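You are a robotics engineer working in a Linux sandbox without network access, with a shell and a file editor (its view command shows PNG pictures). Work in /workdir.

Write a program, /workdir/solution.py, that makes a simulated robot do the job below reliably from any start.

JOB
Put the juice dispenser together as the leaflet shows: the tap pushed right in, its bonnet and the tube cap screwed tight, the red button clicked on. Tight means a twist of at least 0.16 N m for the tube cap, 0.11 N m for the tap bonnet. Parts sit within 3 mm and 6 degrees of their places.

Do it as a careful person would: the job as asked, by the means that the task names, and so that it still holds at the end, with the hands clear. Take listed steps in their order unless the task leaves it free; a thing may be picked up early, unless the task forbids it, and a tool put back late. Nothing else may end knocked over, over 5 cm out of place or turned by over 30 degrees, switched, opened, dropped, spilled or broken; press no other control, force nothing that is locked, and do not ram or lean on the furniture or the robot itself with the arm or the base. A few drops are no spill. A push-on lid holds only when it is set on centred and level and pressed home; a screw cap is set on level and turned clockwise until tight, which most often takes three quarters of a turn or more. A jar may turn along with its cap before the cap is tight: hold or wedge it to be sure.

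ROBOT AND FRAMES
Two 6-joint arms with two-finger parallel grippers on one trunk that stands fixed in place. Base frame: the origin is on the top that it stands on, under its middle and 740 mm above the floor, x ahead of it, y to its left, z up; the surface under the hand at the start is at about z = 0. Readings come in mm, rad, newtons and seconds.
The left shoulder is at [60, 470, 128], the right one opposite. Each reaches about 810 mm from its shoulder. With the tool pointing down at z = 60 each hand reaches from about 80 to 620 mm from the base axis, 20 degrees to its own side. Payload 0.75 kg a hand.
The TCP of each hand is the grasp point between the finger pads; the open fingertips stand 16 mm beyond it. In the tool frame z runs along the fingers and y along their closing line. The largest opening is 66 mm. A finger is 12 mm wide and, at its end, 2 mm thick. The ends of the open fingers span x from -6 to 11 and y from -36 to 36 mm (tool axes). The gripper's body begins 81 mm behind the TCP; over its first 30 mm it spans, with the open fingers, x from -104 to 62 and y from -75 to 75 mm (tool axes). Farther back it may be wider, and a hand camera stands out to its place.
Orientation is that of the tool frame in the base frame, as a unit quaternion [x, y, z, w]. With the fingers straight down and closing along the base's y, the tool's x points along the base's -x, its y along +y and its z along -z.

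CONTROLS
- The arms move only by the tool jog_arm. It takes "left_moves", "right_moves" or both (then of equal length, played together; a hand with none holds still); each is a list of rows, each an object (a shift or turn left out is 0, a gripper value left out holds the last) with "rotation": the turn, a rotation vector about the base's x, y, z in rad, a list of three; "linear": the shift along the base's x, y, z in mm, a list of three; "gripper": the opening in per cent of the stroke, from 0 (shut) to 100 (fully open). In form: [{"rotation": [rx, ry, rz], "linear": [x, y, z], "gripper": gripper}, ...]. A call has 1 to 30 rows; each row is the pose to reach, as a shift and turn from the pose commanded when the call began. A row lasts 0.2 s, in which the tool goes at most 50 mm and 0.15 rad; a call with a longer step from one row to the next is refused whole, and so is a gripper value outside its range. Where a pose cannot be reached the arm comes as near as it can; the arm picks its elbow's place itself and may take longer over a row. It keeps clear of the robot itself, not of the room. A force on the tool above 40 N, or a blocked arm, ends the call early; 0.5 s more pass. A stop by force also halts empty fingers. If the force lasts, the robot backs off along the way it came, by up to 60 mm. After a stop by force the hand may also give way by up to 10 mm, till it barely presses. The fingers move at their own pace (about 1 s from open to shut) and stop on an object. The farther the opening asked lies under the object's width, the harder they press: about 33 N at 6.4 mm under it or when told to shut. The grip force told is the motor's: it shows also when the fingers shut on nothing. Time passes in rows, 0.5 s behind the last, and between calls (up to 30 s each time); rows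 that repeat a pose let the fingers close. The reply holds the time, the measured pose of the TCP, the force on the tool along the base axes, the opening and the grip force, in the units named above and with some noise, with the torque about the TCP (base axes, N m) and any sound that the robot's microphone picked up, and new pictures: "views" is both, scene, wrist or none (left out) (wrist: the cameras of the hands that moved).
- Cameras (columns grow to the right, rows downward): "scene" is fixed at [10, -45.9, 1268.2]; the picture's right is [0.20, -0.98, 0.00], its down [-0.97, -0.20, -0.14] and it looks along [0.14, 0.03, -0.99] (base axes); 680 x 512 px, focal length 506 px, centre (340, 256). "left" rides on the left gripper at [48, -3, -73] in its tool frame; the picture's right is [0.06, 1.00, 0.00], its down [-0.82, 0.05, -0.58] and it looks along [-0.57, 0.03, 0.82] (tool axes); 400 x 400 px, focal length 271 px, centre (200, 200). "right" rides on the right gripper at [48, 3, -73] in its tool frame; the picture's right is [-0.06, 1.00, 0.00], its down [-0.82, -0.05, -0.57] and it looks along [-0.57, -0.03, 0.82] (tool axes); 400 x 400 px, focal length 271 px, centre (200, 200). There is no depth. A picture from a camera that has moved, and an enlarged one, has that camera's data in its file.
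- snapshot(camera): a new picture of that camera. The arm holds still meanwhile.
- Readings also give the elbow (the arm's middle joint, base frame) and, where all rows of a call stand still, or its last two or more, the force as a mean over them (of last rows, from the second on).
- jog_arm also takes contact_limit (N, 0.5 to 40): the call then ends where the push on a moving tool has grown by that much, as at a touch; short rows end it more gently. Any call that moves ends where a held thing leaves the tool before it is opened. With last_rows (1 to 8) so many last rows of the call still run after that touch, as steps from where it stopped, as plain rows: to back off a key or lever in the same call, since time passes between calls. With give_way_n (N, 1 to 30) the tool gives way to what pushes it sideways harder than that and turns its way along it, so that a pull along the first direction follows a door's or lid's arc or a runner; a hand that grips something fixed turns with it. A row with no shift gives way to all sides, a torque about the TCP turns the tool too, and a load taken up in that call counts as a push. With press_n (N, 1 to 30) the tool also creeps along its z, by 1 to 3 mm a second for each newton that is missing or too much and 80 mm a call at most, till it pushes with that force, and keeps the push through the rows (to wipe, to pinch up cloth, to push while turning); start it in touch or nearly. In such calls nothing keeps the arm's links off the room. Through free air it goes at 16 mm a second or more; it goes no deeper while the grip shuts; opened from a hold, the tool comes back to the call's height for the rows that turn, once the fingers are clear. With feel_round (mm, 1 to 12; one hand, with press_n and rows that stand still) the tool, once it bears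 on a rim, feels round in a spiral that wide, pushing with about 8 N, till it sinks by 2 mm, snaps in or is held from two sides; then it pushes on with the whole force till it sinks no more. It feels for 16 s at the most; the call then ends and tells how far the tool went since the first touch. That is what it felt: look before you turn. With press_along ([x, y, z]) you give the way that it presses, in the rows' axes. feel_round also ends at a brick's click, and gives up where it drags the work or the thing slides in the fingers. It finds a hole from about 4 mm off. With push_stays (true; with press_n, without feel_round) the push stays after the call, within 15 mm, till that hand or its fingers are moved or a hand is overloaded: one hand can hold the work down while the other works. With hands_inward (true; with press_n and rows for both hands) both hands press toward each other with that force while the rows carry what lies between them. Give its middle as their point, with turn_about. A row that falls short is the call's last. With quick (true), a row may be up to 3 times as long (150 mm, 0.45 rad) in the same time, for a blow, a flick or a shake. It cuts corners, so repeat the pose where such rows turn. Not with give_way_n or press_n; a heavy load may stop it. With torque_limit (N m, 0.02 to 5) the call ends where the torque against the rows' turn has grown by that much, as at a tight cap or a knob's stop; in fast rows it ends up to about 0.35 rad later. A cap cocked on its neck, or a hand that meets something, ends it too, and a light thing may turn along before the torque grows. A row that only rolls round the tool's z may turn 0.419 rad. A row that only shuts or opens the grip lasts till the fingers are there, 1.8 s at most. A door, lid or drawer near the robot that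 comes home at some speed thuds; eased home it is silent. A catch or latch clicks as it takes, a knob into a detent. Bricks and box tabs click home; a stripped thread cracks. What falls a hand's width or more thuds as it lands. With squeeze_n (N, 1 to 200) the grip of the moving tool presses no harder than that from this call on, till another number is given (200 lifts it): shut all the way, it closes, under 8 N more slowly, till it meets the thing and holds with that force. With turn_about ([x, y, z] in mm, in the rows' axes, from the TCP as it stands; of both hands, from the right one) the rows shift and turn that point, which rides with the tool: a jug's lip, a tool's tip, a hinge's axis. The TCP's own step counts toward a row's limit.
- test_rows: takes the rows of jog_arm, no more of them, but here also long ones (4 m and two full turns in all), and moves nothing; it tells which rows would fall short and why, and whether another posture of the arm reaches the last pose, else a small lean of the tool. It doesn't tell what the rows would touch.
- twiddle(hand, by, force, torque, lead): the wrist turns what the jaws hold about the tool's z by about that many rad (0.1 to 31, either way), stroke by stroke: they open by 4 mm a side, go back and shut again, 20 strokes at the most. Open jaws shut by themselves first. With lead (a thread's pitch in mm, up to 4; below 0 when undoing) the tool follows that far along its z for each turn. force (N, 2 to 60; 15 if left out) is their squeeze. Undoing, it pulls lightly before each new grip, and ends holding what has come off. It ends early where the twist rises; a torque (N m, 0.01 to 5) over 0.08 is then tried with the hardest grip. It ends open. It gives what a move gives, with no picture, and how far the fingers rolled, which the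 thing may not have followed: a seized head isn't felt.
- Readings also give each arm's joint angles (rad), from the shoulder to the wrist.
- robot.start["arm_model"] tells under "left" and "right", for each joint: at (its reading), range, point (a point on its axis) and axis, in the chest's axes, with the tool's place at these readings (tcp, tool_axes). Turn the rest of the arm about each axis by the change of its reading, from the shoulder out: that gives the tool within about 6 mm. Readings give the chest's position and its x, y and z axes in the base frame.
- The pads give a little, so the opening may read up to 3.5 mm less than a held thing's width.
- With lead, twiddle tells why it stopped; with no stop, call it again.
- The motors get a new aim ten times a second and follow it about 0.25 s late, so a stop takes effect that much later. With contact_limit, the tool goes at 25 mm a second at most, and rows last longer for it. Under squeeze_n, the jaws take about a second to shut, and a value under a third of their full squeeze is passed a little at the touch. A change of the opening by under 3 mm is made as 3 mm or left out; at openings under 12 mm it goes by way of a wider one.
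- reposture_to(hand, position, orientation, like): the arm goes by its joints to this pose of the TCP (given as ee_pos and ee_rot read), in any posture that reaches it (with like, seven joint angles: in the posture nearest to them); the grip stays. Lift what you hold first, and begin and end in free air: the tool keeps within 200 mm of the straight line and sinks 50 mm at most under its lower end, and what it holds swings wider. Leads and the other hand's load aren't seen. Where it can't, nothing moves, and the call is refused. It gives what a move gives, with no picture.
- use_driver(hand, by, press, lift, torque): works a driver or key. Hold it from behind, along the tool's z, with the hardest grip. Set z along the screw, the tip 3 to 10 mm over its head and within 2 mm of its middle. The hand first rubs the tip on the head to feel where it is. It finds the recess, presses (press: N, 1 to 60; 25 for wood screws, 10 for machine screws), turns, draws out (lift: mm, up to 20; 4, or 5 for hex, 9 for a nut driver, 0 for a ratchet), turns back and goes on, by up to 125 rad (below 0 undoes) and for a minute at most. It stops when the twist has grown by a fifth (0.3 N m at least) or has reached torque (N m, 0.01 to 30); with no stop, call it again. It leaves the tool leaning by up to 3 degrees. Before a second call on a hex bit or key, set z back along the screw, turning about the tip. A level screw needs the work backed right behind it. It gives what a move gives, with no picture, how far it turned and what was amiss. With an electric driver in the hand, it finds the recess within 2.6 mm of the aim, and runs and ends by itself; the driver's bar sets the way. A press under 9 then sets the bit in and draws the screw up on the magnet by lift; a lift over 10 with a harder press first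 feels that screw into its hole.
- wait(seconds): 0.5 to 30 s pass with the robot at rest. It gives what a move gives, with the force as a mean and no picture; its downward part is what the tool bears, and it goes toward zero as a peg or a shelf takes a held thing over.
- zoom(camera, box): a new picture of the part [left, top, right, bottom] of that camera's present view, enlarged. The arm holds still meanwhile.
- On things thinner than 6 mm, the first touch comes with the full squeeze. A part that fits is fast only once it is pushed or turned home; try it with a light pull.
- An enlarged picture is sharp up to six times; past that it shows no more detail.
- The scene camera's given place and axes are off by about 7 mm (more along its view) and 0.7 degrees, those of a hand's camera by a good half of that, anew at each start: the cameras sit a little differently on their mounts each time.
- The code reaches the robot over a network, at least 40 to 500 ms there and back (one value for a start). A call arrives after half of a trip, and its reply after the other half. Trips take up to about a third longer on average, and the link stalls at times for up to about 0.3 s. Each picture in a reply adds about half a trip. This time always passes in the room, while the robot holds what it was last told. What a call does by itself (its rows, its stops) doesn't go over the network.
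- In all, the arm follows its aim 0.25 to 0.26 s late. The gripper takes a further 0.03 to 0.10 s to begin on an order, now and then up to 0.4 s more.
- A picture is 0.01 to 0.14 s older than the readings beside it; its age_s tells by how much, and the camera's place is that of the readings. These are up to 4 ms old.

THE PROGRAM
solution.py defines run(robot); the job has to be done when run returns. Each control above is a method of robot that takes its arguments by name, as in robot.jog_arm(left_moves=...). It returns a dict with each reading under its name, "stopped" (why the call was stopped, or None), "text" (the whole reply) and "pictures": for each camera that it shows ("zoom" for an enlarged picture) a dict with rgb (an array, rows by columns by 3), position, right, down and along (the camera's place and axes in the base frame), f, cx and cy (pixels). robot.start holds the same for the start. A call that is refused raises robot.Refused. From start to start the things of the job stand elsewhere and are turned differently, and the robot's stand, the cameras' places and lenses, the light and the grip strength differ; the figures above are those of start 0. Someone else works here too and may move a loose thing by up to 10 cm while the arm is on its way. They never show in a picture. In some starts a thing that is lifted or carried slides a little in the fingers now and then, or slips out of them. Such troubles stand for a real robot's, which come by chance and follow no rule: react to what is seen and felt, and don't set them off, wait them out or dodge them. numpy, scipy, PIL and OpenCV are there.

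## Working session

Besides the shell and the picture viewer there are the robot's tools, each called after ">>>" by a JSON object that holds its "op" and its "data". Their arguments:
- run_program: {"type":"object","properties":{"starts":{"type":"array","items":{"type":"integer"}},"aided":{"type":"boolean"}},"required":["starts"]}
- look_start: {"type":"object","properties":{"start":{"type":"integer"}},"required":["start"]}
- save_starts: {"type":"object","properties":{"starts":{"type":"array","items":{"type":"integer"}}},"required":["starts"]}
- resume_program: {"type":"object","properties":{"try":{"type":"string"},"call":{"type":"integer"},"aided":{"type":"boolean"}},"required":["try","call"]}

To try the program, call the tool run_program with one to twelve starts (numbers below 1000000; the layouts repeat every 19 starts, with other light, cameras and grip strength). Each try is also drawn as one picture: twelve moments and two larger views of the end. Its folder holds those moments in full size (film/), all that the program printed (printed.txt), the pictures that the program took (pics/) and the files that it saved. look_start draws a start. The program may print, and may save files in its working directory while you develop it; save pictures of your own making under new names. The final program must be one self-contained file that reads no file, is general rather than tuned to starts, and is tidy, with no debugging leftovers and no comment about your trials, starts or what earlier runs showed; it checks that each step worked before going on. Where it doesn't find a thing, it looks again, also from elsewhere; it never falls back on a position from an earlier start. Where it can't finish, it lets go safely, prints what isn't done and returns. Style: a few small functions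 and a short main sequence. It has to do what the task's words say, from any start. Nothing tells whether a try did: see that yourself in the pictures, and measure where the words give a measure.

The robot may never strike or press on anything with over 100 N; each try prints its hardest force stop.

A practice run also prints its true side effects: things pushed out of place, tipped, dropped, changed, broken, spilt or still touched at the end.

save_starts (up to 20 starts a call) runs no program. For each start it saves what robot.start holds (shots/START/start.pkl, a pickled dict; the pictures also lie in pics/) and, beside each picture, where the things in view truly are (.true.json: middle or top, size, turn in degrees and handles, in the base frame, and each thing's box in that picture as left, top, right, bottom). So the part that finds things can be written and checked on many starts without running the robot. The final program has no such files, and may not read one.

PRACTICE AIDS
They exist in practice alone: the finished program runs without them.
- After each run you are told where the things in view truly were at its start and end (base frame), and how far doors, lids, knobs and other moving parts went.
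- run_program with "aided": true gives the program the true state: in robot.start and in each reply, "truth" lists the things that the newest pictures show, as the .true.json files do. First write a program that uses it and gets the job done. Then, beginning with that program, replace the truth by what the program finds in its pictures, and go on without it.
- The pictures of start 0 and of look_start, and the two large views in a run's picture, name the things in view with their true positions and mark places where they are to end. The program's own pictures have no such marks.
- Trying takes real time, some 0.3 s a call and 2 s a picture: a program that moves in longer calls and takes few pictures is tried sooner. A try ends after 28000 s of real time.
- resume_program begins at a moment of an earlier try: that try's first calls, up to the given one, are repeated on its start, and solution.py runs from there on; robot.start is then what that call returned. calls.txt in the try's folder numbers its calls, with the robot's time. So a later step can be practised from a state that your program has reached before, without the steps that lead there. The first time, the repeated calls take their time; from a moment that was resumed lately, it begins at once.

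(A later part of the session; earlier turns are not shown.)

```bash
cd /workdir; cat src/d_robot.py
```

```text
# ---------------------------------------------------------------- the arms

FULL_GAP = 66.0
# Cross-sections of a finger: z, lowest x, highest x, inner and outer face beyond the half gap.
FINGER = np.array([(16, -3, 9, 0, 2), (8, -6, 12, 0.5, 5), (0, -8, 14, 1, 8), (-10, -12, 16, 2, 11), (-20, -15, 19, 2.5, 15),
                   (-30, -19, 23, 3, 20), (-40, -23, 27, 4, 25), (-52, -28, 35, 5, 28), (-62, -28, 33, 6, 28),
                   (-72, -20, 25, 6, 28)])
# Spheres (x, y, z, radius) that stand for the gripper's body and its cameras.
GRIPPER = np.array([(x, y, z, 10) for x in (-10, 14) for y in range(-68, 69, 17) for z in (-88, -98)]
                   + [(35, 0, -90, 8), (53, 0, -90, 17), (-50, 0, -128, 15), (-8, 0, -122, 36), (-8, 0, -160, 38), (0, 0, -200, 42)]
                   + [(x, y, z, 19) for x, z in ((-97, -119), (-80, -124)) for y in (-12, 12)], float)
COARSE = np.r_[0:8 * len(FINGER):7, -len(GRIPPER) - 14:0]
# The room around its own base that an arm keeps out of.
ARM_BASE = [Tube(116, -128, -44), Tube(55, -128, 50)]
# Errors that are not steered against, in free air and where the work itself guides the tool.
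PLAY, GUIDED = np.repeat([0.1, 0.008], 3), np.repeat([1, 0.025], 3)
# How far each joint trails its command: by friction, and by more friction and sag for each mm of the hand's lever.
FRICTION = np.radians([0.08, 0.05, 0.08, 0.23, 0.25, 0.12])
LOADED_FRICTION = np.radians([0, 0.00145, 0.0011, 0, 0, 0])
SAG = np.radians([0, 0.0023, 0.0017, 0.0046, 0.002, 0])


def lags(side, q):
    """The sag of each joint, and half the dead band that friction leaves between its command and its reading."""
    frames = chain(side, q)
    hand = (frames[4] + frames[6])[..., :3, 3] / 2
    levers = np.stack([np.cross(frames[j][..., :3, axis], hand - frames[j][..., :3, 3])[..., Z] * (-side if axis == Z else 1)
                       for j, axis in enumerate(AXES)], -1)
    return SAG * levers, FRICTION + LOADED_FRICTION * np.abs(levers)


def finger_corners(gap, side, grow=0.0):
    """Corners of one finger in the tool frame, four for each cross-section."""
    return np.array([[(x, side * (gap / 2 + y), z + grow) for x in (x0 - grow, x1 + grow) for y in (y0 - grow, y1 + grow)]
                     for z, x0, x1, y0, y1 in FINGER])


def between_fingers(gap):
    """The space that the camera sees in front of the fingers' inner faces."""
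    return [Box((60, gap + 4, 40), shift(z=-24))]


class Arm:
    """One arm. Its methods take true poses and make up for calibration errors and joint friction."""

    def __init__(self, cell, name, side):
        self.cell, self.name, self.side = cell, name, side
        self.held, self.grip, self.way_out, self.balked = None, None, UP, []
        self.read(cell.robot.start)
        self.bias = np.zeros(3)
        self.command = self.aim(self.q)
        self.lens = View(cell.robot.start['pictures'][name], self)

    def read(self, reply):
        self.reading = shift(*reply[self.name + '_ee_pos'])
        self.reading[:3, :3] = Rotation.from_quat(reply[self.name + '_ee_rot']).as_matrix()
        self.gap, self.force = reply[self.name + '_finger_gap'], np.array(reply[self.name + '_contact_force'])
        self.moment = np.array(reply[self.name + '_moment'])
        exact, told = joints_for(self.side, self.reading), np.delete(reply[self.name + '_joint angles'], 2)
        self.q = exact if np.abs(exact - told).max() < 0.5 else told

    def aim(self, q, ways=0):
        """The command that brings the readings to this posture, with the joints turning in these directions."""
        sag, band = lags(self.side, q)
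        return shift(*self.bias) @ chain(self.side, q + sag + ways * band)[-1]

    @property
    def joints(self):
        return self.q + self.cell.survey.offsets(self.side)

    @property
    def pose(self):
        return chain(self.side, self.joints)[-1]

    @property
    def load(self):
        return self.held and (self.held, self.grip)

    @property
    def grips(self):
        """Whether the fingers still rest on what they took."""
        return self.held and self.gap > max(self.held.handle.width - 6, 1)

    @property
    def point(self):
        """The working point in the tool frame: the origin of what is held, else the TCP."""
        return shift(*self.grip[:3, 3]) if self.held else np.eye(4)

    @property
    def other(self):
        return next(arm for arm in self.cell.arms if arm is not self)

    def spheres(self, q, gap):
        """Centres and radii of spheres that fill the arm, for one posture or many."""
        frames = chain(self.side, q)
        fingers = np.concatenate([finger_corners(gap, side).reshape(-1, 3) for side in (-1, 1)])
        shoulder, elbow, wrist = (frames[j][..., None, :3, 3] for j in (1, 2, 4))
        share = np.linspace(0, 1, 7)[:, None]
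        centres = [apply(frames[-1], np.r_[fingers, GRIPPER[:, :3]]),
                   elbow + share * (wrist - elbow), elbow + 0.55 * share * (shoulder - elbow)]
        return np.concatenate(centres, -2), np.r_[np.zeros(len(fingers)), GRIPPER[:, 3], [38] * 7, [48] * 7]

    def room_beside(self, q, other_q):
        """The room between this arm and the other one, less the margin that the robot insists on."""
        (own, radii), (others, sizes) = self.spheres(q, FULL_GAP), self.other.spheres(other_q, self.other.gap)
        gaps = norm(own[..., COARSE, None, :] - others[..., None, COARSE, :], axis=-1) - radii[COARSE, None] - sizes[COARSE]
        return gaps.min((-1, -2)) - 15

    def rows(self, poses):
        base = self.command
        return [{'linear': (pose[:3, 3] - base[:3, 3]).tolist(), 'rotation': to_vector(pose @ inv(base))[3:].tolist()}
                for pose in poses]

    def jog(self, poses, gap=None):
        """Commands poses as the motors read them; tells whether they were all within reach."""
        poses = [step for a, b in zip([self.command, *poses], poses) for step in between(a, b, 45, 0.14)]
        for first in range(0, len(poses), 30):
            batch = poses[first:first + 30]
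            rows = self.rows(batch)
            if gap is not None:
                rows[0]['gripper'] = float(np.clip(100 * gap / FULL_GAP, 0, 100))
            reply = self.cell.call('jog_arm', **{self.name + '_moves': rows})
            if reply.get('stopped') or 'out of reach' in reply['text']:
                self.command = self.aim(self.q)
                if reply.get('stopped'):
                    raise Trouble(reply['stopped'])
                return False
            self.command = batch[-1]
        return True

    def follow(self, path, pace=35, gap=None):
        """Goes through postures in free air, and learns from how far it ends beside the last one."""
        anchor, ways, poses = self.q, np.zeros(6), []
        for goal in np.array(path) - self.cell.survey.offsets(self.side):
            goal = np.where(np.abs(goal - anchor) > 0.0008, goal, anchor)
            ways = np.where(goal != anchor, np.sign(goal - anchor), ways)
            probe = chain(self.side, np.linspace(anchor, goal, 9))[-1]
            length, angle = np.max([apart(a, b) for a, b in zip(probe, probe[1:])], axis=0) * 8
            count = int(max(length / pace, angle / min(0.1, pace / 150))) + 1
            poses += list(self.aim(np.linspace(anchor, goal, count + 1)[1:], ways))
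            anchor = goal
        if self.jog(poses + poses[-1:], gap):
            self.bias += np.clip(0.5 * (chain(self.side, anchor)[-1] - self.reading)[:3, 3], -3, 3)

    def glide(self, goal, pace=12):
        """Moves the tool on a straight line through free air."""
        path = joints_for(self.side, np.array(between(self.pose, goal, pace, 0.08)))
        if np.isnan(path).any() or np.abs(np.diff(np.r_[[self.joints], path], axis=0)).max() > 1:
            raise Trouble(f'the {self.name} arm cannot go straight to its goal')
        self.follow(path, 1.3 * pace)

    def error(self, goal):
        """The shift and the turn, about the base's axes, that would take the tool's working point to the goal."""
        return np.r_[((goal - self.pose) @ self.point)[:3, 3], to_vector(goal @ inv(self.pose))[3:]]

    def corrected(self, motion):
        """The command with its working point shifted and turned."""
        return nudged(self.command @ self.point, motion) @ inv(self.point)

    def settle(self, goal, tolerance=(0.6, 0.6, 1.5)):
        """Creeps up to a pose, till it is within the tolerances along the base's axes."""
        tolerance = np.r_[tolerance, [0.015] * 3]
        for attempt in range(12):
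            error = self.error(goal)
            if (np.abs(error) < tolerance * (1 + attempt / 10)).all():
                break
            if not self.jog([self.corrected(0.8 * (error - error.clip(-PLAY, PLAY)))]):
                break

    def steer(self, goal, way, step, play=PLAY):
        """Advances the command by a step along the way, and toward the line through the goal."""
        error = self.error(goal)
        error[:3] -= error[:3] @ way * way
        return self.jog([self.corrected(0.7 * (error - error.clip(-play, play)) + np.r_[step * way, 0, 0, 0])])

    def slide(self, goal, way):
        """Advances the command by as much as the goal lies ahead, which presses only lightly on what is in the way."""
        ahead = self.error(goal)[:3] @ way
        for _ in range(int(np.ceil(ahead / 4))):
            self.steer(goal, way, ahead / np.ceil(ahead / 4))

    def push(self, goal, way, force, beyond, play=GUIDED):
        """Presses on along the line through the goal till the force is met, something snaps or the goal is well passed."""
        for _ in range(60):
            missing, strain = force + self.force @ way, apart(self.command, self.reading)[0]
            if missing < 0 or strain > 55 or self.error(goal)[:3] @ way < -beyond or self.cell.snapped:
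                break
            if not self.steer(goal, way, np.clip(0.4 * missing, 2.5, 6), play):
                break

    def bear(self, last, goal, force=None):
        """Takes what is gripped from one pose to the next, pressing along the tool if a force is given."""
        error, axis = self.error(last).reshape(2, 3), goal[:3, Z]
        deeper = error[0] @ axis
        error = 0.5 * (error - np.outer(error @ axis, axis))
        if force:
            error[0] += axis * np.clip(min(0.2 * (force + self.force @ axis), deeper + 9), -2, 2)
        self.jog([self.corrected(error.ravel()) @ inv(last) @ goal] * 3)

    def twist(self):
        """The torque against turning clockwise."""
        return -self.moment @ self.pose[:3, Z]

    def relax(self):
        """Takes the strain off the joints without moving."""
        self.jog(between(self.command, self.aim(self.q), 6, 0.03))

    def set_gap(self, gap):
        self.jog([self.command], gap)


# ---------------------------------------------------------------- the workplace

PADS = shift(z=10)
GRIP_PLAY = np.array([1, 0.8, 1, 0.008, 0.05, 0.015])
# What may have become of a grip: how far the thing has slid and swung, how much it has moved besides, and how unlikely that is.
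SLIGHT_SLIPS = [(0, 0, 0.05, 0), (0, 0, 1, 0.02), (3, 0, 2, 0.09), (8, 0, 2, 0.13), (14, 0, 2, 0.16),
                (0, 0.22, 1.3, 0.08), (0, -0.22, 1.3, 0.08)]
GROSS_SLIPS = [(slid, side * swung, 2, slid / 100) for slid in (0, 5, 11) for swung in (0.22, 0.45, 0.7) for side in (-1, 1)]
SLOW_TO_SWING = ('plunger', 'bonnet', 'button', 'cap')


def swing(angle):
    """A turn about the line between the pads, in the tool frame."""
    return PADS @ turn(Y, angle) @ inv(PADS)


class Thing:
    """A thing with its pose, its place in the survey, and the thing that it sits in."""

    def __init__(self, name):
        self.name, self.model, self.handle = name, MODELS[name], HANDLES.get(name)
        self.round = name in HANDLES and len(self.handle.turns) > 2
        self.pose = self.place = self.base = None
        self.disturbed = False


class Cell:
    """The robot, what it knows about the things, and ways to look and to move among them."""

    def __init__(self, robot):
        self.robot, self.survey = robot, Survey()
        self.things = {name: Thing(name) for name in MODELS}
        self.things['pole'].pose = self.things['clutter'].pose = np.eye(4)
        self.arms = self.left, self.right = Arm(self, 'left', 1), Arm(self, 'right', -1)
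        self.random, self.snapped, self.focus = np.random.default_rng(0), False, None

    def call(self, control, **arguments):
        try:
            reply = getattr(self.robot, control)(**arguments)
        except self.robot.Refused as refusal:
            raise Trouble(f'refused: {refusal}') from None
        for arm in self.arms:
            if arm.name + '_ee_pos' in reply:
                arm.read(reply)
            if arm.held:
                arm.held.pose = arm.pose @ arm.grip
        self.snapped = 'snap' in reply['text'].partition('heard')[2]
        return reply

    def put(self, thing, pose):
        """Notes a thing's new pose; what sits in it goes along."""
        if thing.round and thing.pose is not None:
            pose = pose @ turn(Z, -heading(inv(thing.pose) @ pose))
        for other in self.things.values():
            if other.base is thing and thing.pose is not None:
                self.put(other, pose @ inv(thing.pose) @ other.pose)
        thing.pose = pose

    def expect(self, thing, pose, covariance):
        """Notes that a thing now rests about there."""
        self.put(thing, pose)
        thing.place = self.survey.add_place(pose, covariance)

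    def hand_view(self, arm, point=None, zoom=1):
        """A new picture from the hand with the fingers masked, which may be enlarged about a point."""
        lens, mount = arm.lens, self.survey.mount(arm.lens.stance)
        if zoom == 1:
            view = arm.lens = View(self.call('snapshot', camera=arm.name)['pictures'][arm.name], arm)
        else:
            half = lens.size / 2 / zoom
            middle = np.clip(lens.pixels(apply(inv(arm.pose @ mount), point)), half, lens.size - half)
            box = np.r_[middle - half, middle + half].astype(int).tolist()
            view = View(self.call('zoom', camera=arm.name, box=box)['pictures']['zoom'], arm)
        view.jaws = between_fingers(arm.gap), inv(mount)
        for side in -1, 1:
            corners = apply(inv(mount), finger_corners(arm.gap, side, 1.2))
            for a, b in zip(corners[:8], corners[1:]):
                view.cover(np.r_[a, b])
        return view

    def known(self, but=()):
        return [thing for thing in self.things.values() if thing.pose is not None and thing not in but]

    def in_view(self, view, thing, pose):
        """The share of a thing that the view would show at this pose; notes in the view what stands in the way."""
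        into = inv(self.survey.camera(view.stance)[0])
        view.blockers = [(other.model, into @ other.pose) for other in self.known(but=[thing, self.things['clutter']])]
        return view.shows(apply(into @ pose, SURFACE[thing.name])).mean()

    def match(self, view, thing, guess, covariance):
        self.in_view(view, thing, np.eye(4))
        return best_fit(view, thing.model, guess, covariance, 0 if thing.round else EXTENT[thing.name],
                        LOOKALIKES.get(thing.name, []))

    def sight(self, view, thing):
        """Measures a resting thing in a view; tells whether it was there."""
        fit = self.match(view, thing, *self.survey.predict(view.stance, thing.place))
        if fit.score < 0.4 * CLARITY.get(thing.name, 1) or fit.surprise > 6:
            return False
        self.survey.sightings.append((view.stance, thing.place, fit))
        self.survey.solve()
        self.put(thing, self.survey.camera(view.stance)[0] @ fit.pose)
        return True

    def sight_held(self, view, arm):
        """Measures how the held thing sits in the fingers, where it may have slipped; tells whether it was there."""
        thing, mount, carry = arm.held, self.survey.mount(view.stance), adjoint(inv(arm.grip) @ PADS)
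        down, clarity = -arm.pose[Z, :3] * (1, 0, 1), CLARITY.get(thing.name, 1)
        tips = np.array([(x, side * arm.gap / 2, 13) for x in (-3, 3, 9) for side in (-1, 1)])
        for slips, least in (SLIGHT_SLIPS, 0.35), (GROSS_SLIPS, 0.43):
            fits = {}
            for slid, swung, size, doubt in slips:
                grip = shift(*slid * down) @ swing(swung) @ arm.grip
                play = carry * np.minimum(size, (2, 1, 2, 1, 2, 1)) * GRIP_PLAY
                if not slid or distance(thing.model, grip, tips).min() < 1.5:
                    fit = self.match(view, thing, inv(mount) @ grip, play @ play.T)
                    fits[fit] = doubt + abs(swung) * (thing.name in SLOW_TO_SWING)
            fit = max(fits, key=lambda fit: fit.merit() - fits[fit] * clarity)
            if fit.merit() > least * clarity:
                arm.grip = mount @ fit.pose
                thing.pose = arm.pose @ arm.grip
                return True
        return False

    def clearance(self, arm, q, gap=None, but=(), load=None, padding=0):
        """The least distance from the arm, padded but for the fingers, and from a load (thing, grip) to everything else."""
        gap = arm.gap if gap is None else gap
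        centres, radii = arm.spheres(q, gap)
        radii = radii + padding * (radii > 0)
        room = np.min(centres[..., Z] - radii + np.clip(15 + 5 * centres[..., Z], 0, 15) * (radii == 0), axis=-1)
        for places, spare in (centres, 10), (arm.spheres(q - self.survey.offsets(arm.side), gap)[0], 0):
            room = np.minimum(room, np.min((distance(ARM_BASE, shift(*SHOULDER[arm.side]), places) - radii)[..., :-14], -1) + spare)
        if load:
            points = apply(load[1], SURFACE[load[0].name])
            centres = np.concatenate([centres, apply(chain(arm.side, q)[-1], points)], -2)
            radii, but = np.r_[radii, np.zeros(len(points))], [*but, load[0]]
            room = np.minimum(room, np.min(centres[..., -len(points):, Z], axis=-1))
        for thing in self.known(but):
            extent = EXTENT[thing.name] + 120 * norm(thing.pose[:2, Z])
            near = norm(centres[..., :2] - thing.pose[:2, 3], axis=-1) - radii < extent + 40
            if near.any():
                gaps = np.full(near.shape, 40.0)
                gaps[near] = distance(thing.model, thing.pose, centres[near]) - np.broadcast_to(radii, near.shape)[near]
                room = np.minimum(room, gaps.min(-1))
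        return np.min([room, arm.room_beside(q, arm.other.joints), outreach(q) - 60], axis=0)

    def waypoints(self, arm, ends):
        """Random postures: above and behind the two ends, between them, and drawn back toward the shoulder."""
        exits = np.repeat(chain(arm.side, ends)[-1], 30, axis=0)
        scatter, back = self.random.uniform(0, (0.6, 1.5), (60, 2)).T[..., None]
        ways = UP + scatter * self.random.normal(size=(60, 3)) - back * exits[:, :3, Z]
        exits[:, :3, 3] += ways * self.random.uniform(15, 90, (60, 1))
        share, back, fold, scatter = self.random.uniform((-0.4, -0.1, -0.5, 0), (1.4, 1, 0.9, 0.8), (400, 4)).T
        nodes = ends[0] + share.clip(0, 1)[:, None] * (ends[1] - ends[0]) + self.random.normal(size=(400, 6)) * scatter[:, None] ** 3
        nodes[:, [1, 2, 4]] += np.c_[-back, fold, back - fold] * np.sqrt(scatter)[:, None]
        exits = joints_for(arm.side, exits)
        return np.r_[[REST], exits[slack(exits) > 0], nodes.clip(LOWEST, HIGHEST)]

    def route(self, arm, goal, gap, margin):
        """The shortest chain of postures to the goal that keeps the margin, if a random roadmap holds one."""
        ends, load = np.array([arm.joints, goal]), arm.load
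        tips, rooms = chain(arm.side, ends)[-1][:, :3, 3], self.clearance(arm, ends, gap, load=load) - 2

        def clear(q):
            needed = rooms + margin / 90 * norm(chain(arm.side, q)[-1][:, None, :3, 3] - tips, axis=2)
            return self.clearance(arm, q, gap, load=load) > np.minimum(needed.min(1), margin)

        def passable(a, b):
            return clear(np.linspace(a, b, int(np.abs(b - a).max() / 0.04) + 2)).all()

        if passable(*ends):
            return [goal]
        nodes = self.waypoints(arm, ends)
        nodes = np.r_[ends, nodes[clear(nodes)][:180]]
        costs, tested = norm((nodes[:, None] - nodes) * (1, 1, 1, 0.7, 0.7, 0.3), axis=2) ** 2 + 0.05, set()
        for _ in range(150):
            before, way = dijkstra(costs, indices=1, return_predecessors=True)[1], [0]
            while way[-1] != 1 and before[0] >= 0:
                way.append(before[way[-1]])
            edges = list(zip(way, way[1:]))
            for a, b in set(edges) - tested:
                tested |= {(a, b), (b, a)}
                if not passable(nodes[a], nodes[b]):
                    costs[a, b] = costs[b, a] = np.inf
            if all(np.isfinite(costs[edge]) for edge in edges):
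                path = []
                while len(way) > 1:
                    way = way[next(k for k in range(len(way) - 1, 0, -1) if k == 1 or passable(nodes[way[0]], nodes[way[k]])):]
                    path.append(nodes[way[0]])
                return path

    def travel(self, arm, goal, gap=None):
        """Takes the arm to a posture, or to a pose, through free air."""
        q = goal if goal.ndim == 1 else joints_for(arm.side, goal)
        if slack(q) < -0.1:
            raise Trouble(f'the {arm.name} arm cannot reach its goal')
        path = next(filter(None, (self.route(arm, q, max(arm.gap, gap or 0), margin) for margin in (22, 16, 12, 8, 8, 5))), None)
        if not path:
            raise Trouble(f'the {arm.name} arm finds no free way')
        arm.way_out = UP
        arm.follow(path, 25 if arm.held else 35, gap=gap)
```

```bash
cd /workdir; cat src/e_looking.py src/f_handling.py
```

```text
# ---------------------------------------------------------------- finding things

REST = np.array([0, -0.2, 0.9, 0, 1.9, 0])
# Postures from which a hand overlooks its half of the table.
STATIONS = np.array([(waist, -0.45, 1.49, 0, 2.08, 0) for waist in (0.15, 0.8, 1.45)]
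                    + [(waist, 0.21, 0.98, 0, 1.95, 0) for waist in (1.15, 0.75, 0.35)])
SPOTS = table_grid([(150, -300), (500, 301)], 300).reshape(-1, 3)
HAND_CAMERA = np.array([48, 0, -73.0])
# The parts that their own hand sees badly, with the point on them that the other hand looks at.
WATCHED = {'tank': 70 * UP, 'tap': np.array([0, 53, 7])}
FREE_SIGHT = np.array([-np.sin(0.36), 0, np.cos(0.36)])


def station_views(cell):
    views = []
    for arm in cell.arms:
        for q in STATIONS:
            if cell.clearance(arm, q, FULL_GAP) > 25:
                cell.travel(arm, q, FULL_GAP)
                views.append(cell.hand_view(arm))
        cell.travel(arm, REST)
    return views


def viewpoints(cell, arm, point, distances, count, room):
    """Free postures, as unlike each other as may be, in which the hand's camera sees the point ahead of the fingers."""
    spin, lean, roll = cell.random.uniform((-PI, 0, -PI), (PI, 1.2, PI), (4000, 3)).T
    poses = turn(Z, spin) @ turn(Y, lean) @ turn(Z, roll) @ turn(Y, PI)
    sight = HAND_CAMERA + cell.random.uniform(*distances, (len(poses), 1)) * FREE_SIGHT
    poses[:, :3, 3] = point - np.einsum('nij,nj->ni', poses[:, :3, :3], sight)
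    q, eyes = joints_for(arm.side, poses), (poses @ shift(*HAND_CAMERA))[:, :3, 3]
    ok = (poses[:, Z, :3] @ FREE_SIGHT < (-0.55 if arm.other.held else -0.7)) & (slack(q) > 0.05) & (np.abs(q[:, 3]) < 1.3)
    for thing in cell.known(but=[cell.things['clutter']]):
        if distance(thing.model, thing.pose, point) > 8:
            ok &= ~hidden(thing.model, apply(inv(thing.pose), point), apply(inv(thing.pose), eyes))
    for centre, radius in zip(*arm.other.spheres(arm.other.joints, arm.other.gap)):
        share = np.clip((eyes - point) @ (centre - point) / norm(eyes - point, axis=1) ** 2, 0, 1)
        ok &= norm(point + share[:, None] * (eyes - point) - centre, axis=1) > radius + 30 * share
    if ok.any():
        ok[ok] = cell.clearance(arm, q[ok], FULL_GAP) > room
    q, traits = q[ok], np.c_[q * (2, 2, 2, 1.5, 1.5, 0.6), eyes * 4 / distances[0]][ok]
    chosen = list(norm(q - arm.joints, axis=1).argsort()[:1])
    while 0 < len(chosen) < min(count, len(q)):
        chosen.append(norm(traits[:, None] - traits[chosen], axis=2).min(1).argmax())
    return list(q[chosen])


def views_of(cell, arm, point, distances, count, room=25, zoom=1):
    """Takes pictures of a point from several sides, one after the other."""
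    postures = viewpoints(cell, arm, point, distances, count, room)
    while postures:
        cell.travel(arm, postures.pop(int(norm(np.array(postures) - arm.joints, axis=1).argmin())), FULL_GAP)
        yield cell.hand_view(arm, point, zoom)


def views_around(cell, points, count):
    """Pictures of each of these points, taken by the arm on its side."""
    views = []
    for point in points:
        arm = cell.left if point[Y] > 0 else cell.right
        views += views_of(cell, arm, point, (300, 400), count)
        cell.travel(arm, REST)
    return views


def inspect(cell, arm, things):
    """Measures things from three sides around the last of them; tells whether that one showed."""
    small, seen = EXTENT[things[-1].name] < 60, 0
    points = apply(things[-1].pose, SURFACE[things[-1].name])
    top = np.r_[points.mean(0)[:2], points[:, Z].max() + 1]
    if things[-1] is arm.other.held:
        top = apply(things[-1].pose, WATCHED[things[-1].name])
    for view in views_of(cell, arm, top, (190, 310 if arm.other.held else 250), 3, zoom=2 if small and np.ptp(points[:, Z]) < 60 else 1):
        seen += [cell.sight(view, thing) for thing in things][-1]
    for thing in things:
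        cell.put(thing, cell.survey.places[thing.place])
    return seen >= 2


def nearest_arm(cell, thing):
    return min(cell.arms, key=lambda arm: norm(thing.pose[:3, 3] - SHOULDER[arm.side]))


def overlaps(cell, thing, pose):
    """Whether a thing at this pose would stand inside another one."""
    points = apply(pose, SURFACE[thing.name])
    return any(np.mean(distance(other.model, other.pose, points) < 1) > 0.15
               for other in cell.known(but=[thing, cell.things['clutter']]) if not other.base)


def support(cell, views, thing, pose):
    """How strongly the views agree that the thing is at this pose, and the sightings that speak for it."""
    merits, sightings = [], []
    for view in views:
        if cell.in_view(view, thing, pose) > 0.5:
            guess, doubt = cell.survey.preview(view.stance, pose)
            fit = cell.match(view, thing, guess, doubt + on_table(pose, 2, 0.05))
            merits.append(min(fit.score / CLARITY.get(thing.name, 1), 1) * (0.3 + tint(view, thing.name, fit.pose)))
            if merits[-1] > 0.3:
                sightings.append((view.stance, fit))
    weights = 0.7 ** np.arange(len(merits))
    return np.dot(sorted(merits, reverse=True), weights) / (0.4 + weights.sum()), sightings


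def search(cell, views, things, least=0.3):
    """Looks for things anywhere on the table; returns those that it does not find."""
    hints = {thing: [] for thing in things}
    views = [view for view in views if len(table_in(view, cell.survey.camera(view.stance)[0])) > 10]
    for view in views:
        overhead = Overhead(view, cell.survey.camera(view.stance)[0])
        for thing in things:
            hints[thing] += overhead.candidates(thing.name, thing.disturbed)
    for thing in things:
        thing.pose, poses = None, []
        for _, pose in sorted(hints[thing], key=lambda hint: -hint[0]):
            if len(poses) < 6 and not overlaps(cell, thing, pose) and all(np.dot(apart(pose, p), (1, 40)) > 14 for p in poses):
                poses.append(pose)
        poses += [pose @ move for pose in poses[:2] for move in LOOKALIKES.get(thing.name, [])]
        merit, sightings, pose = max(((*support(cell, views, thing, pose), pose) for pose in poses),
                                     key=lambda found: found[0], default=(0, [], None))
        if merit > least:
            cell.expect(thing, pose, on_table(pose, 30, 0.2))
            cell.survey.sightings += [(stance, thing.place, fit) for stance, fit in sightings]
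            cell.survey.solve()
            thing.pose = cell.survey.places[thing.place]
    return [thing for thing in things if thing.pose is None]


def expect_in_holder(cell, plunger):
    plunger.base = cell.things['holder']
    cell.expect(plunger, plunger.base.pose @ shift(35, -21, 10), spread(3, 0.5, 0.02, 0.01))


def mask_backdrop(cell, view):
    """Masks the stand and the leaflet, whose many edges could pass for those of the clear tank."""
    into = inv(cell.survey.camera(view.stance)[0])
    for thing in cell.known():
        if thing.name in ('stand', 'leaflet'):
            view.cover(np.vstack([apply(into @ thing.pose @ s.place, s.edges(UP, 30)[0]) for s in thing.model if s.solid]))


def find(cell, thing):
    """Looks for a thing that is not where it was, first around there and then all over the table."""
    if thing.name == 'plunger':
        find(cell, cell.things['holder'])
        expect_in_holder(cell, thing)
        if inspect(cell, nearest_arm(cell, thing), [thing]):
            return
    thing.base, views, before, middle = None, [], thing.pose, SURFACE[thing.name].mean(0) * UP
    nearby = [] if before is None else [before[:3, 3] * (1, 1, 0) + middle]
    for points, count, least in (nearby, 4, 0.6), (None, 0, 0.5), (SPOTS + middle, 2, 0.3):
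        views += views_around(cell, points, count) if count else station_views(cell)
        for view in views if thing.name == 'tank' else []:
            mask_backdrop(cell, view)
        if views and not search(cell, views, [thing], least):
            thing.pose, pose = before, thing.pose
            return cell.put(thing, pose)
        thing.pose = before
    raise Trouble(f'the {thing.name} is nowhere to be seen')


def locate(cell, thing):
    """Measures a thing that may have shifted, and looks for it if it is gone."""
    cell.expect(thing, thing.pose, spread(4, 3, 0.06, 0.08))
    if not inspect(cell, nearest_arm(cell, thing), [thing]):
        thing.disturbed = True
        find(cell, thing)
    elif thing.pose[Z, 3] < 3.5 and thing.pose[Z, Z] > 0.998:
        cell.put(thing, shift(*thing.pose[:2, 3]) @ turn(Z, heading(thing.pose)))


def calibrate(cell, arm):
    """Measures the stand from very different postures; tells whether it stayed in its place."""
    stand = cell.things['stand']
    views = views_of(cell, arm, apply(stand.pose, np.array([0, -20, 100])), (260, 380), 6, 39)
    seen = [cell.sight(view, stand) for view in views]
    cell.travel(arm, REST)
    return sum(seen) >= 4 and any(seen[-2:])


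def look_around(cell):
    """Finds the stand and the parts, and calibrates both arms."""
    things = cell.things
    for arm in cell.arms:
        arm.follow([np.r_[arm.joints[0], REST[1:]], REST], gap=FULL_GAP)
    views = station_views(cell)
    for name in 'stand', 'leaflet':
        search(cell, views, [things[name]])
    for _ in range(3):
        if things['stand'].pose is not None and all(calibrate(cell, arm) for arm in cell.arms):
            break
        find(cell, things['stand'])
    else:
        raise Trouble('the stand does not show clearly')
    missing = search(cell, views, [things[name] for name in list(LOOKS)[2:-1]])
    for point in SPOTS:
        if missing:
            views += views_around(cell, [point], 2)
            missing = search(cell, views, missing)
    if missing:
        raise Trouble('not found: ' + ', '.join(thing.name for thing in missing))
    things['clutter'].pose = None
    expect_in_holder(cell, things['plunger'])


# ---------------------------------------------------------------- picking up and putting down

LIFT = np.array([30 * UP, 60 * UP])
# A way to carry a thing: its effort, the arm, the tool's pose on the thing, and the thing's turn at the goal.
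Plan = namedtuple('Plan', 'cost arm grasp spin')


def opening(thing, extra):
    return min(FULL_GAP, max(thing.handle.width + extra, 16))


def open_side(thing, pose):
    """The side that the fingers come from: above, or through the mouth of the tank, however that lies."""
    return pose[:3, Z] if thing.name == 'tank' else UP


def effort(cell, arm, poses, offsets, gap, but=(), load=None):
    """How awkward it is to be at each pose and at these offsets from it; infinite where it cannot be."""
    q = joints_for(arm.side, np.stack([poses] + [shift(*offset) @ poses for offset in offsets], 1))
    free = slack(q).min(1)
    free[np.abs(q - q[:, :1]).max((1, 2)) > 1] = -1
    cost, ok = np.full(len(poses), np.inf), free > 0
    if ok.any():
        room = cell.clearance(arm, q[ok], gap, but, load, 5).min(1)
        cost[ok] = (np.where(room > 0, np.interp(room, (0, 6, 15), (4, 0.7, 0)), np.inf)
                    + 4 * np.maximum(0.35 - free[ok], 0) + 0.1 * np.abs(q[ok, 0, 5]))
    return cost + sum(3 * (norm(q[:, 0] - posture, axis=1) < 0.5) for posture in arm.balked)


def best_turn(cell, arm, thing, pose, grasps, offsets, gap):
    """For each grasp the least effort with the thing at this pose, and the turn of the thing that gives it."""
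    spins = thing.handle.turns
    cost = effort(cell, arm, ((pose @ spins)[None] @ grasps[:, None]).reshape(-1, 4, 4), offsets, gap, [thing])
    cost = cost.reshape(len(grasps), -1)
    return cost.min(1), spins[cost.argmin(1)]


def plan_carry(cell, arm, thing, start, goal, offsets):
    """How the arm best takes the thing from one pose to another."""
    grasps, extra = thing.handle.grasps, 22
    if apart(start, goal)[0] < 20:
        start, extra = shift(*(goal - start)[:3, 3]) @ start, 2
    take, firsts = best_turn(cell, arm, thing, start, grasps, np.outer((30, 60), open_side(thing, start)), opening(thing, extra))
    bring, lasts = best_turn(cell, arm, thing, goal, grasps, offsets, opening(thing, 4))
    lean, slant = (np.arccos((-(start @ firsts @ grasps)[:, Z, :3] @ way).clip(-1, 1)) for way in (UP, FREE_SIGHT))
    cost = take + bring + 2 * lean + slant + 0.01 * np.abs(grasps[:, X, 3])
    k = cost.argmin()
    return Plan(cost[k], arm, firsts[k] @ grasps[k], lasts[k] @ inv(firsts[k]))


def best_carry(cell, thing, start, goal, offsets, arms=None):
    return min((plan_carry(cell, arm, thing, start, goal, offsets) for arm in arms or cell.arms), key=lambda plan: plan.cost)


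def spot(cell, arm, thing, yaw=0.12):
    """Measures a resting thing from where the hand is, allowing for its having shifted and turned."""
    cell.focus = thing
    cell.expect(thing, thing.pose, on_table(thing.pose, 50 * yaw, yaw))
    if not cell.sight(cell.hand_view(arm), thing):
        raise Trouble(f'the {thing.name} is not where it was')


def check_hold(cell, view, arm):
    if not (arm.grips and cell.sight_held(view, arm)):
        raise Trouble(f'the {arm.held.name} is not properly in the hand')


def seize(cell, arm, thing, grasp):
    """Closes in on the thing by sight and grips it."""
    cramped = cell.clearance(arm, joints_for(arm.side, thing.pose @ grasp), opening(thing, 22), [thing]) < 0
    way = open_side(thing, thing.pose)
    cell.travel(arm, shift(*60 * way) @ thing.pose @ grasp, opening(thing, 10 if cramped else 22))
    for height in 25, 0:
        spot(cell, arm, thing)
        arm.glide(shift(*(height + 5) * way) @ thing.pose @ grasp)
        arm.settle(shift(*height * way) @ thing.pose @ grasp, (1.5, 1.5, 6) if height else (0.8, 0.8, 1.2))
    if apart(arm.pose, thing.pose @ grasp)[0] > 4:
        arm.balked.append(arm.joints)
        raise Trouble(f'the {arm.name} hand does not get down to the {thing.name}')
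    grip = inv(arm.pose) @ thing.pose
    arm.set_gap(0)
    arm.held, arm.grip, thing.base, thing.disturbed = thing, grip, None, True


def pick(cell, arm, thing, grasp):
    seize(cell, arm, thing, grasp)
    arm.glide(shift(z=40) @ arm.pose)
    check_hold(cell, cell.hand_view(arm), arm)


def release(cell, arm, height, centred=None):
    """Opens the fingers a little and draws them off, first returning to a pose in which they are centred if one is given."""
    thing = arm.held
    arm.relax()
    arm.held = None
    arm.set_gap(opening(thing, 10))
    cell.expect(thing, thing.pose, spread(2, 1.5, 0.02, 0.03))
    if centred is not None:
        arm.settle(centred, (2, 2, 1))
    arm.glide(shift(*height * arm.way_out) @ arm.pose, 8)


def put_down(cell, arm, pose, tilt=0.0):
    """Sets the held thing on the table, which levels it if it comes down tilted."""
    thing = arm.held
    cell.travel(arm, shift(z=35 + 50 * abs(tilt)) @ pose @ inv(arm.grip) @ swing(tilt))
    cell.sight_held(cell.hand_view(arm), arm)
    tool = pose @ inv(arm.grip) @ swing(tilt)
    arm.glide(shift(z=8) @ tool, 6)
    arm.slide(shift(z=1) @ tool, -UP)
    arm.push(tool, -UP, arm.force[Z] + 4, 5)
    release(cell, arm, 50)
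    cell.put(thing, pose)
    spot(cell, arm, thing)
    cell.travel(arm, REST)


def free_poses(cell, thing, remoteness, keep_off=()):
    """Poses in which the thing could rest on the table, at spots that are well clear and not remote."""
    spots = table_grid([(80, -400), (500, 401)], 20).reshape(-1, 3)
    obstacles = [(other.model, other.pose) for other in cell.known(but=[thing])] + list(keep_off)
    obstacles += [(ARM_BASE, shift(*shoulder)) for shoulder in SHOULDER.values()]
    room = np.min([distance(model, pose, spots + 5 * UP) for model, pose in obstacles], axis=0) - EXTENT[thing.name]
    cost = np.where(room > 35, remoteness(spots) - np.minimum(room, 90), np.inf)
    rests = LOOKS[thing.name][0]
    likeness = rests[:, Z, :3] @ (thing.pose[Z, :3] + 2 * UP)
    rests = rests[(likeness > likeness.max() - 0.01) & (rests[:, Z, 3] < 20)]
    if thing.name == 'plunger':
        rests = np.r_[turns(1), rests]
    for _ in range(6):
        if np.isfinite(cost.min()):
            spot = spots[cost.argmin()]
            cost[norm(spots - spot, axis=1) < 45] = np.inf
            yield from shift(*spot) @ rests[::max(1, len(rests) // 9)]


def move(cell, thing, choices):
    """Takes a thing to the best of several places on the table, each given after the effort that it will cause later."""
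    for thing.handle in [HANDLES[thing.name]] + SPARE_HANDLES.get(thing.name, []):
        least, best = np.inf, None
        for later, pose in sorted(choices, key=lambda choice: choice[0]):
            if later + 1 < least:
                plan = best_carry(cell, thing, thing.pose, pose, LIFT)
                if plan.cost + later < least:
                    least, best, goal = plan.cost + later, plan, pose @ plan.spin
        if best:
            pick(cell, best.arm, thing, best.grasp)
            return put_down(cell, best.arm, goal)
    raise Trouble(f'no arm can move the {thing.name} as needed')


def move_aside(cell, thing, keep_off):
    """Takes a loose thing to a free spot nearby that is clear of the given bodies."""
    poses = free_poses(cell, thing, lambda spots: norm(spots - thing.pose[:3, 3], axis=1), keep_off)
    move(cell, thing, [(apart(pose, thing.pose)[0] / 150, pose) for pose in poses])


def lay_by(cell, arm):
    """Sets the held thing on a free spot in front of the arm."""
    thing, handy = arm.held, np.array([260, 240 * arm.side, 0])
    poses = np.array([pose @ spin for pose in free_poses(cell, thing, lambda spots: norm(spots - handy, axis=1))
                      for spin in thing.handle.turns])
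    for tilt in 0, 0.15, -0.15, 0.3, -0.3, 0.5, -0.5, 0.7, -0.7:
        cost = effort(cell, arm, poses @ inv(arm.grip) @ swing(tilt), LIFT, opening(thing, 10), [thing])
        if cost.min() < 4:
            return put_down(cell, arm, poses[cost.argmin()], tilt)
    raise Trouble(f'there is no place to lay the {thing.name} down')


def fetch(cell, thing, goal, offsets, arms):
    """Picks the thing up with the arm that brings it to the goal best, after laying it within that arm's reach."""
    for _ in range(3):
        thing.handle = HANDLES[thing.name]
        plan = best_carry(cell, thing, thing.pose, goal, offsets, arms)
        if np.isfinite(plan.cost):
            pick(cell, plan.arm, thing, plan.grasp)
            return plan
        poses = free_poses(cell, thing, lambda spots: np.hypot(spots[:, X] - 140, np.abs(spots[:, Y]) + 300))
        move(cell, thing, [(best_carry(cell, thing, pose, goal, offsets, arms).cost, pose) for pose in poses])
    raise Trouble(f'no arm can bring the {thing.name} to its place')
```

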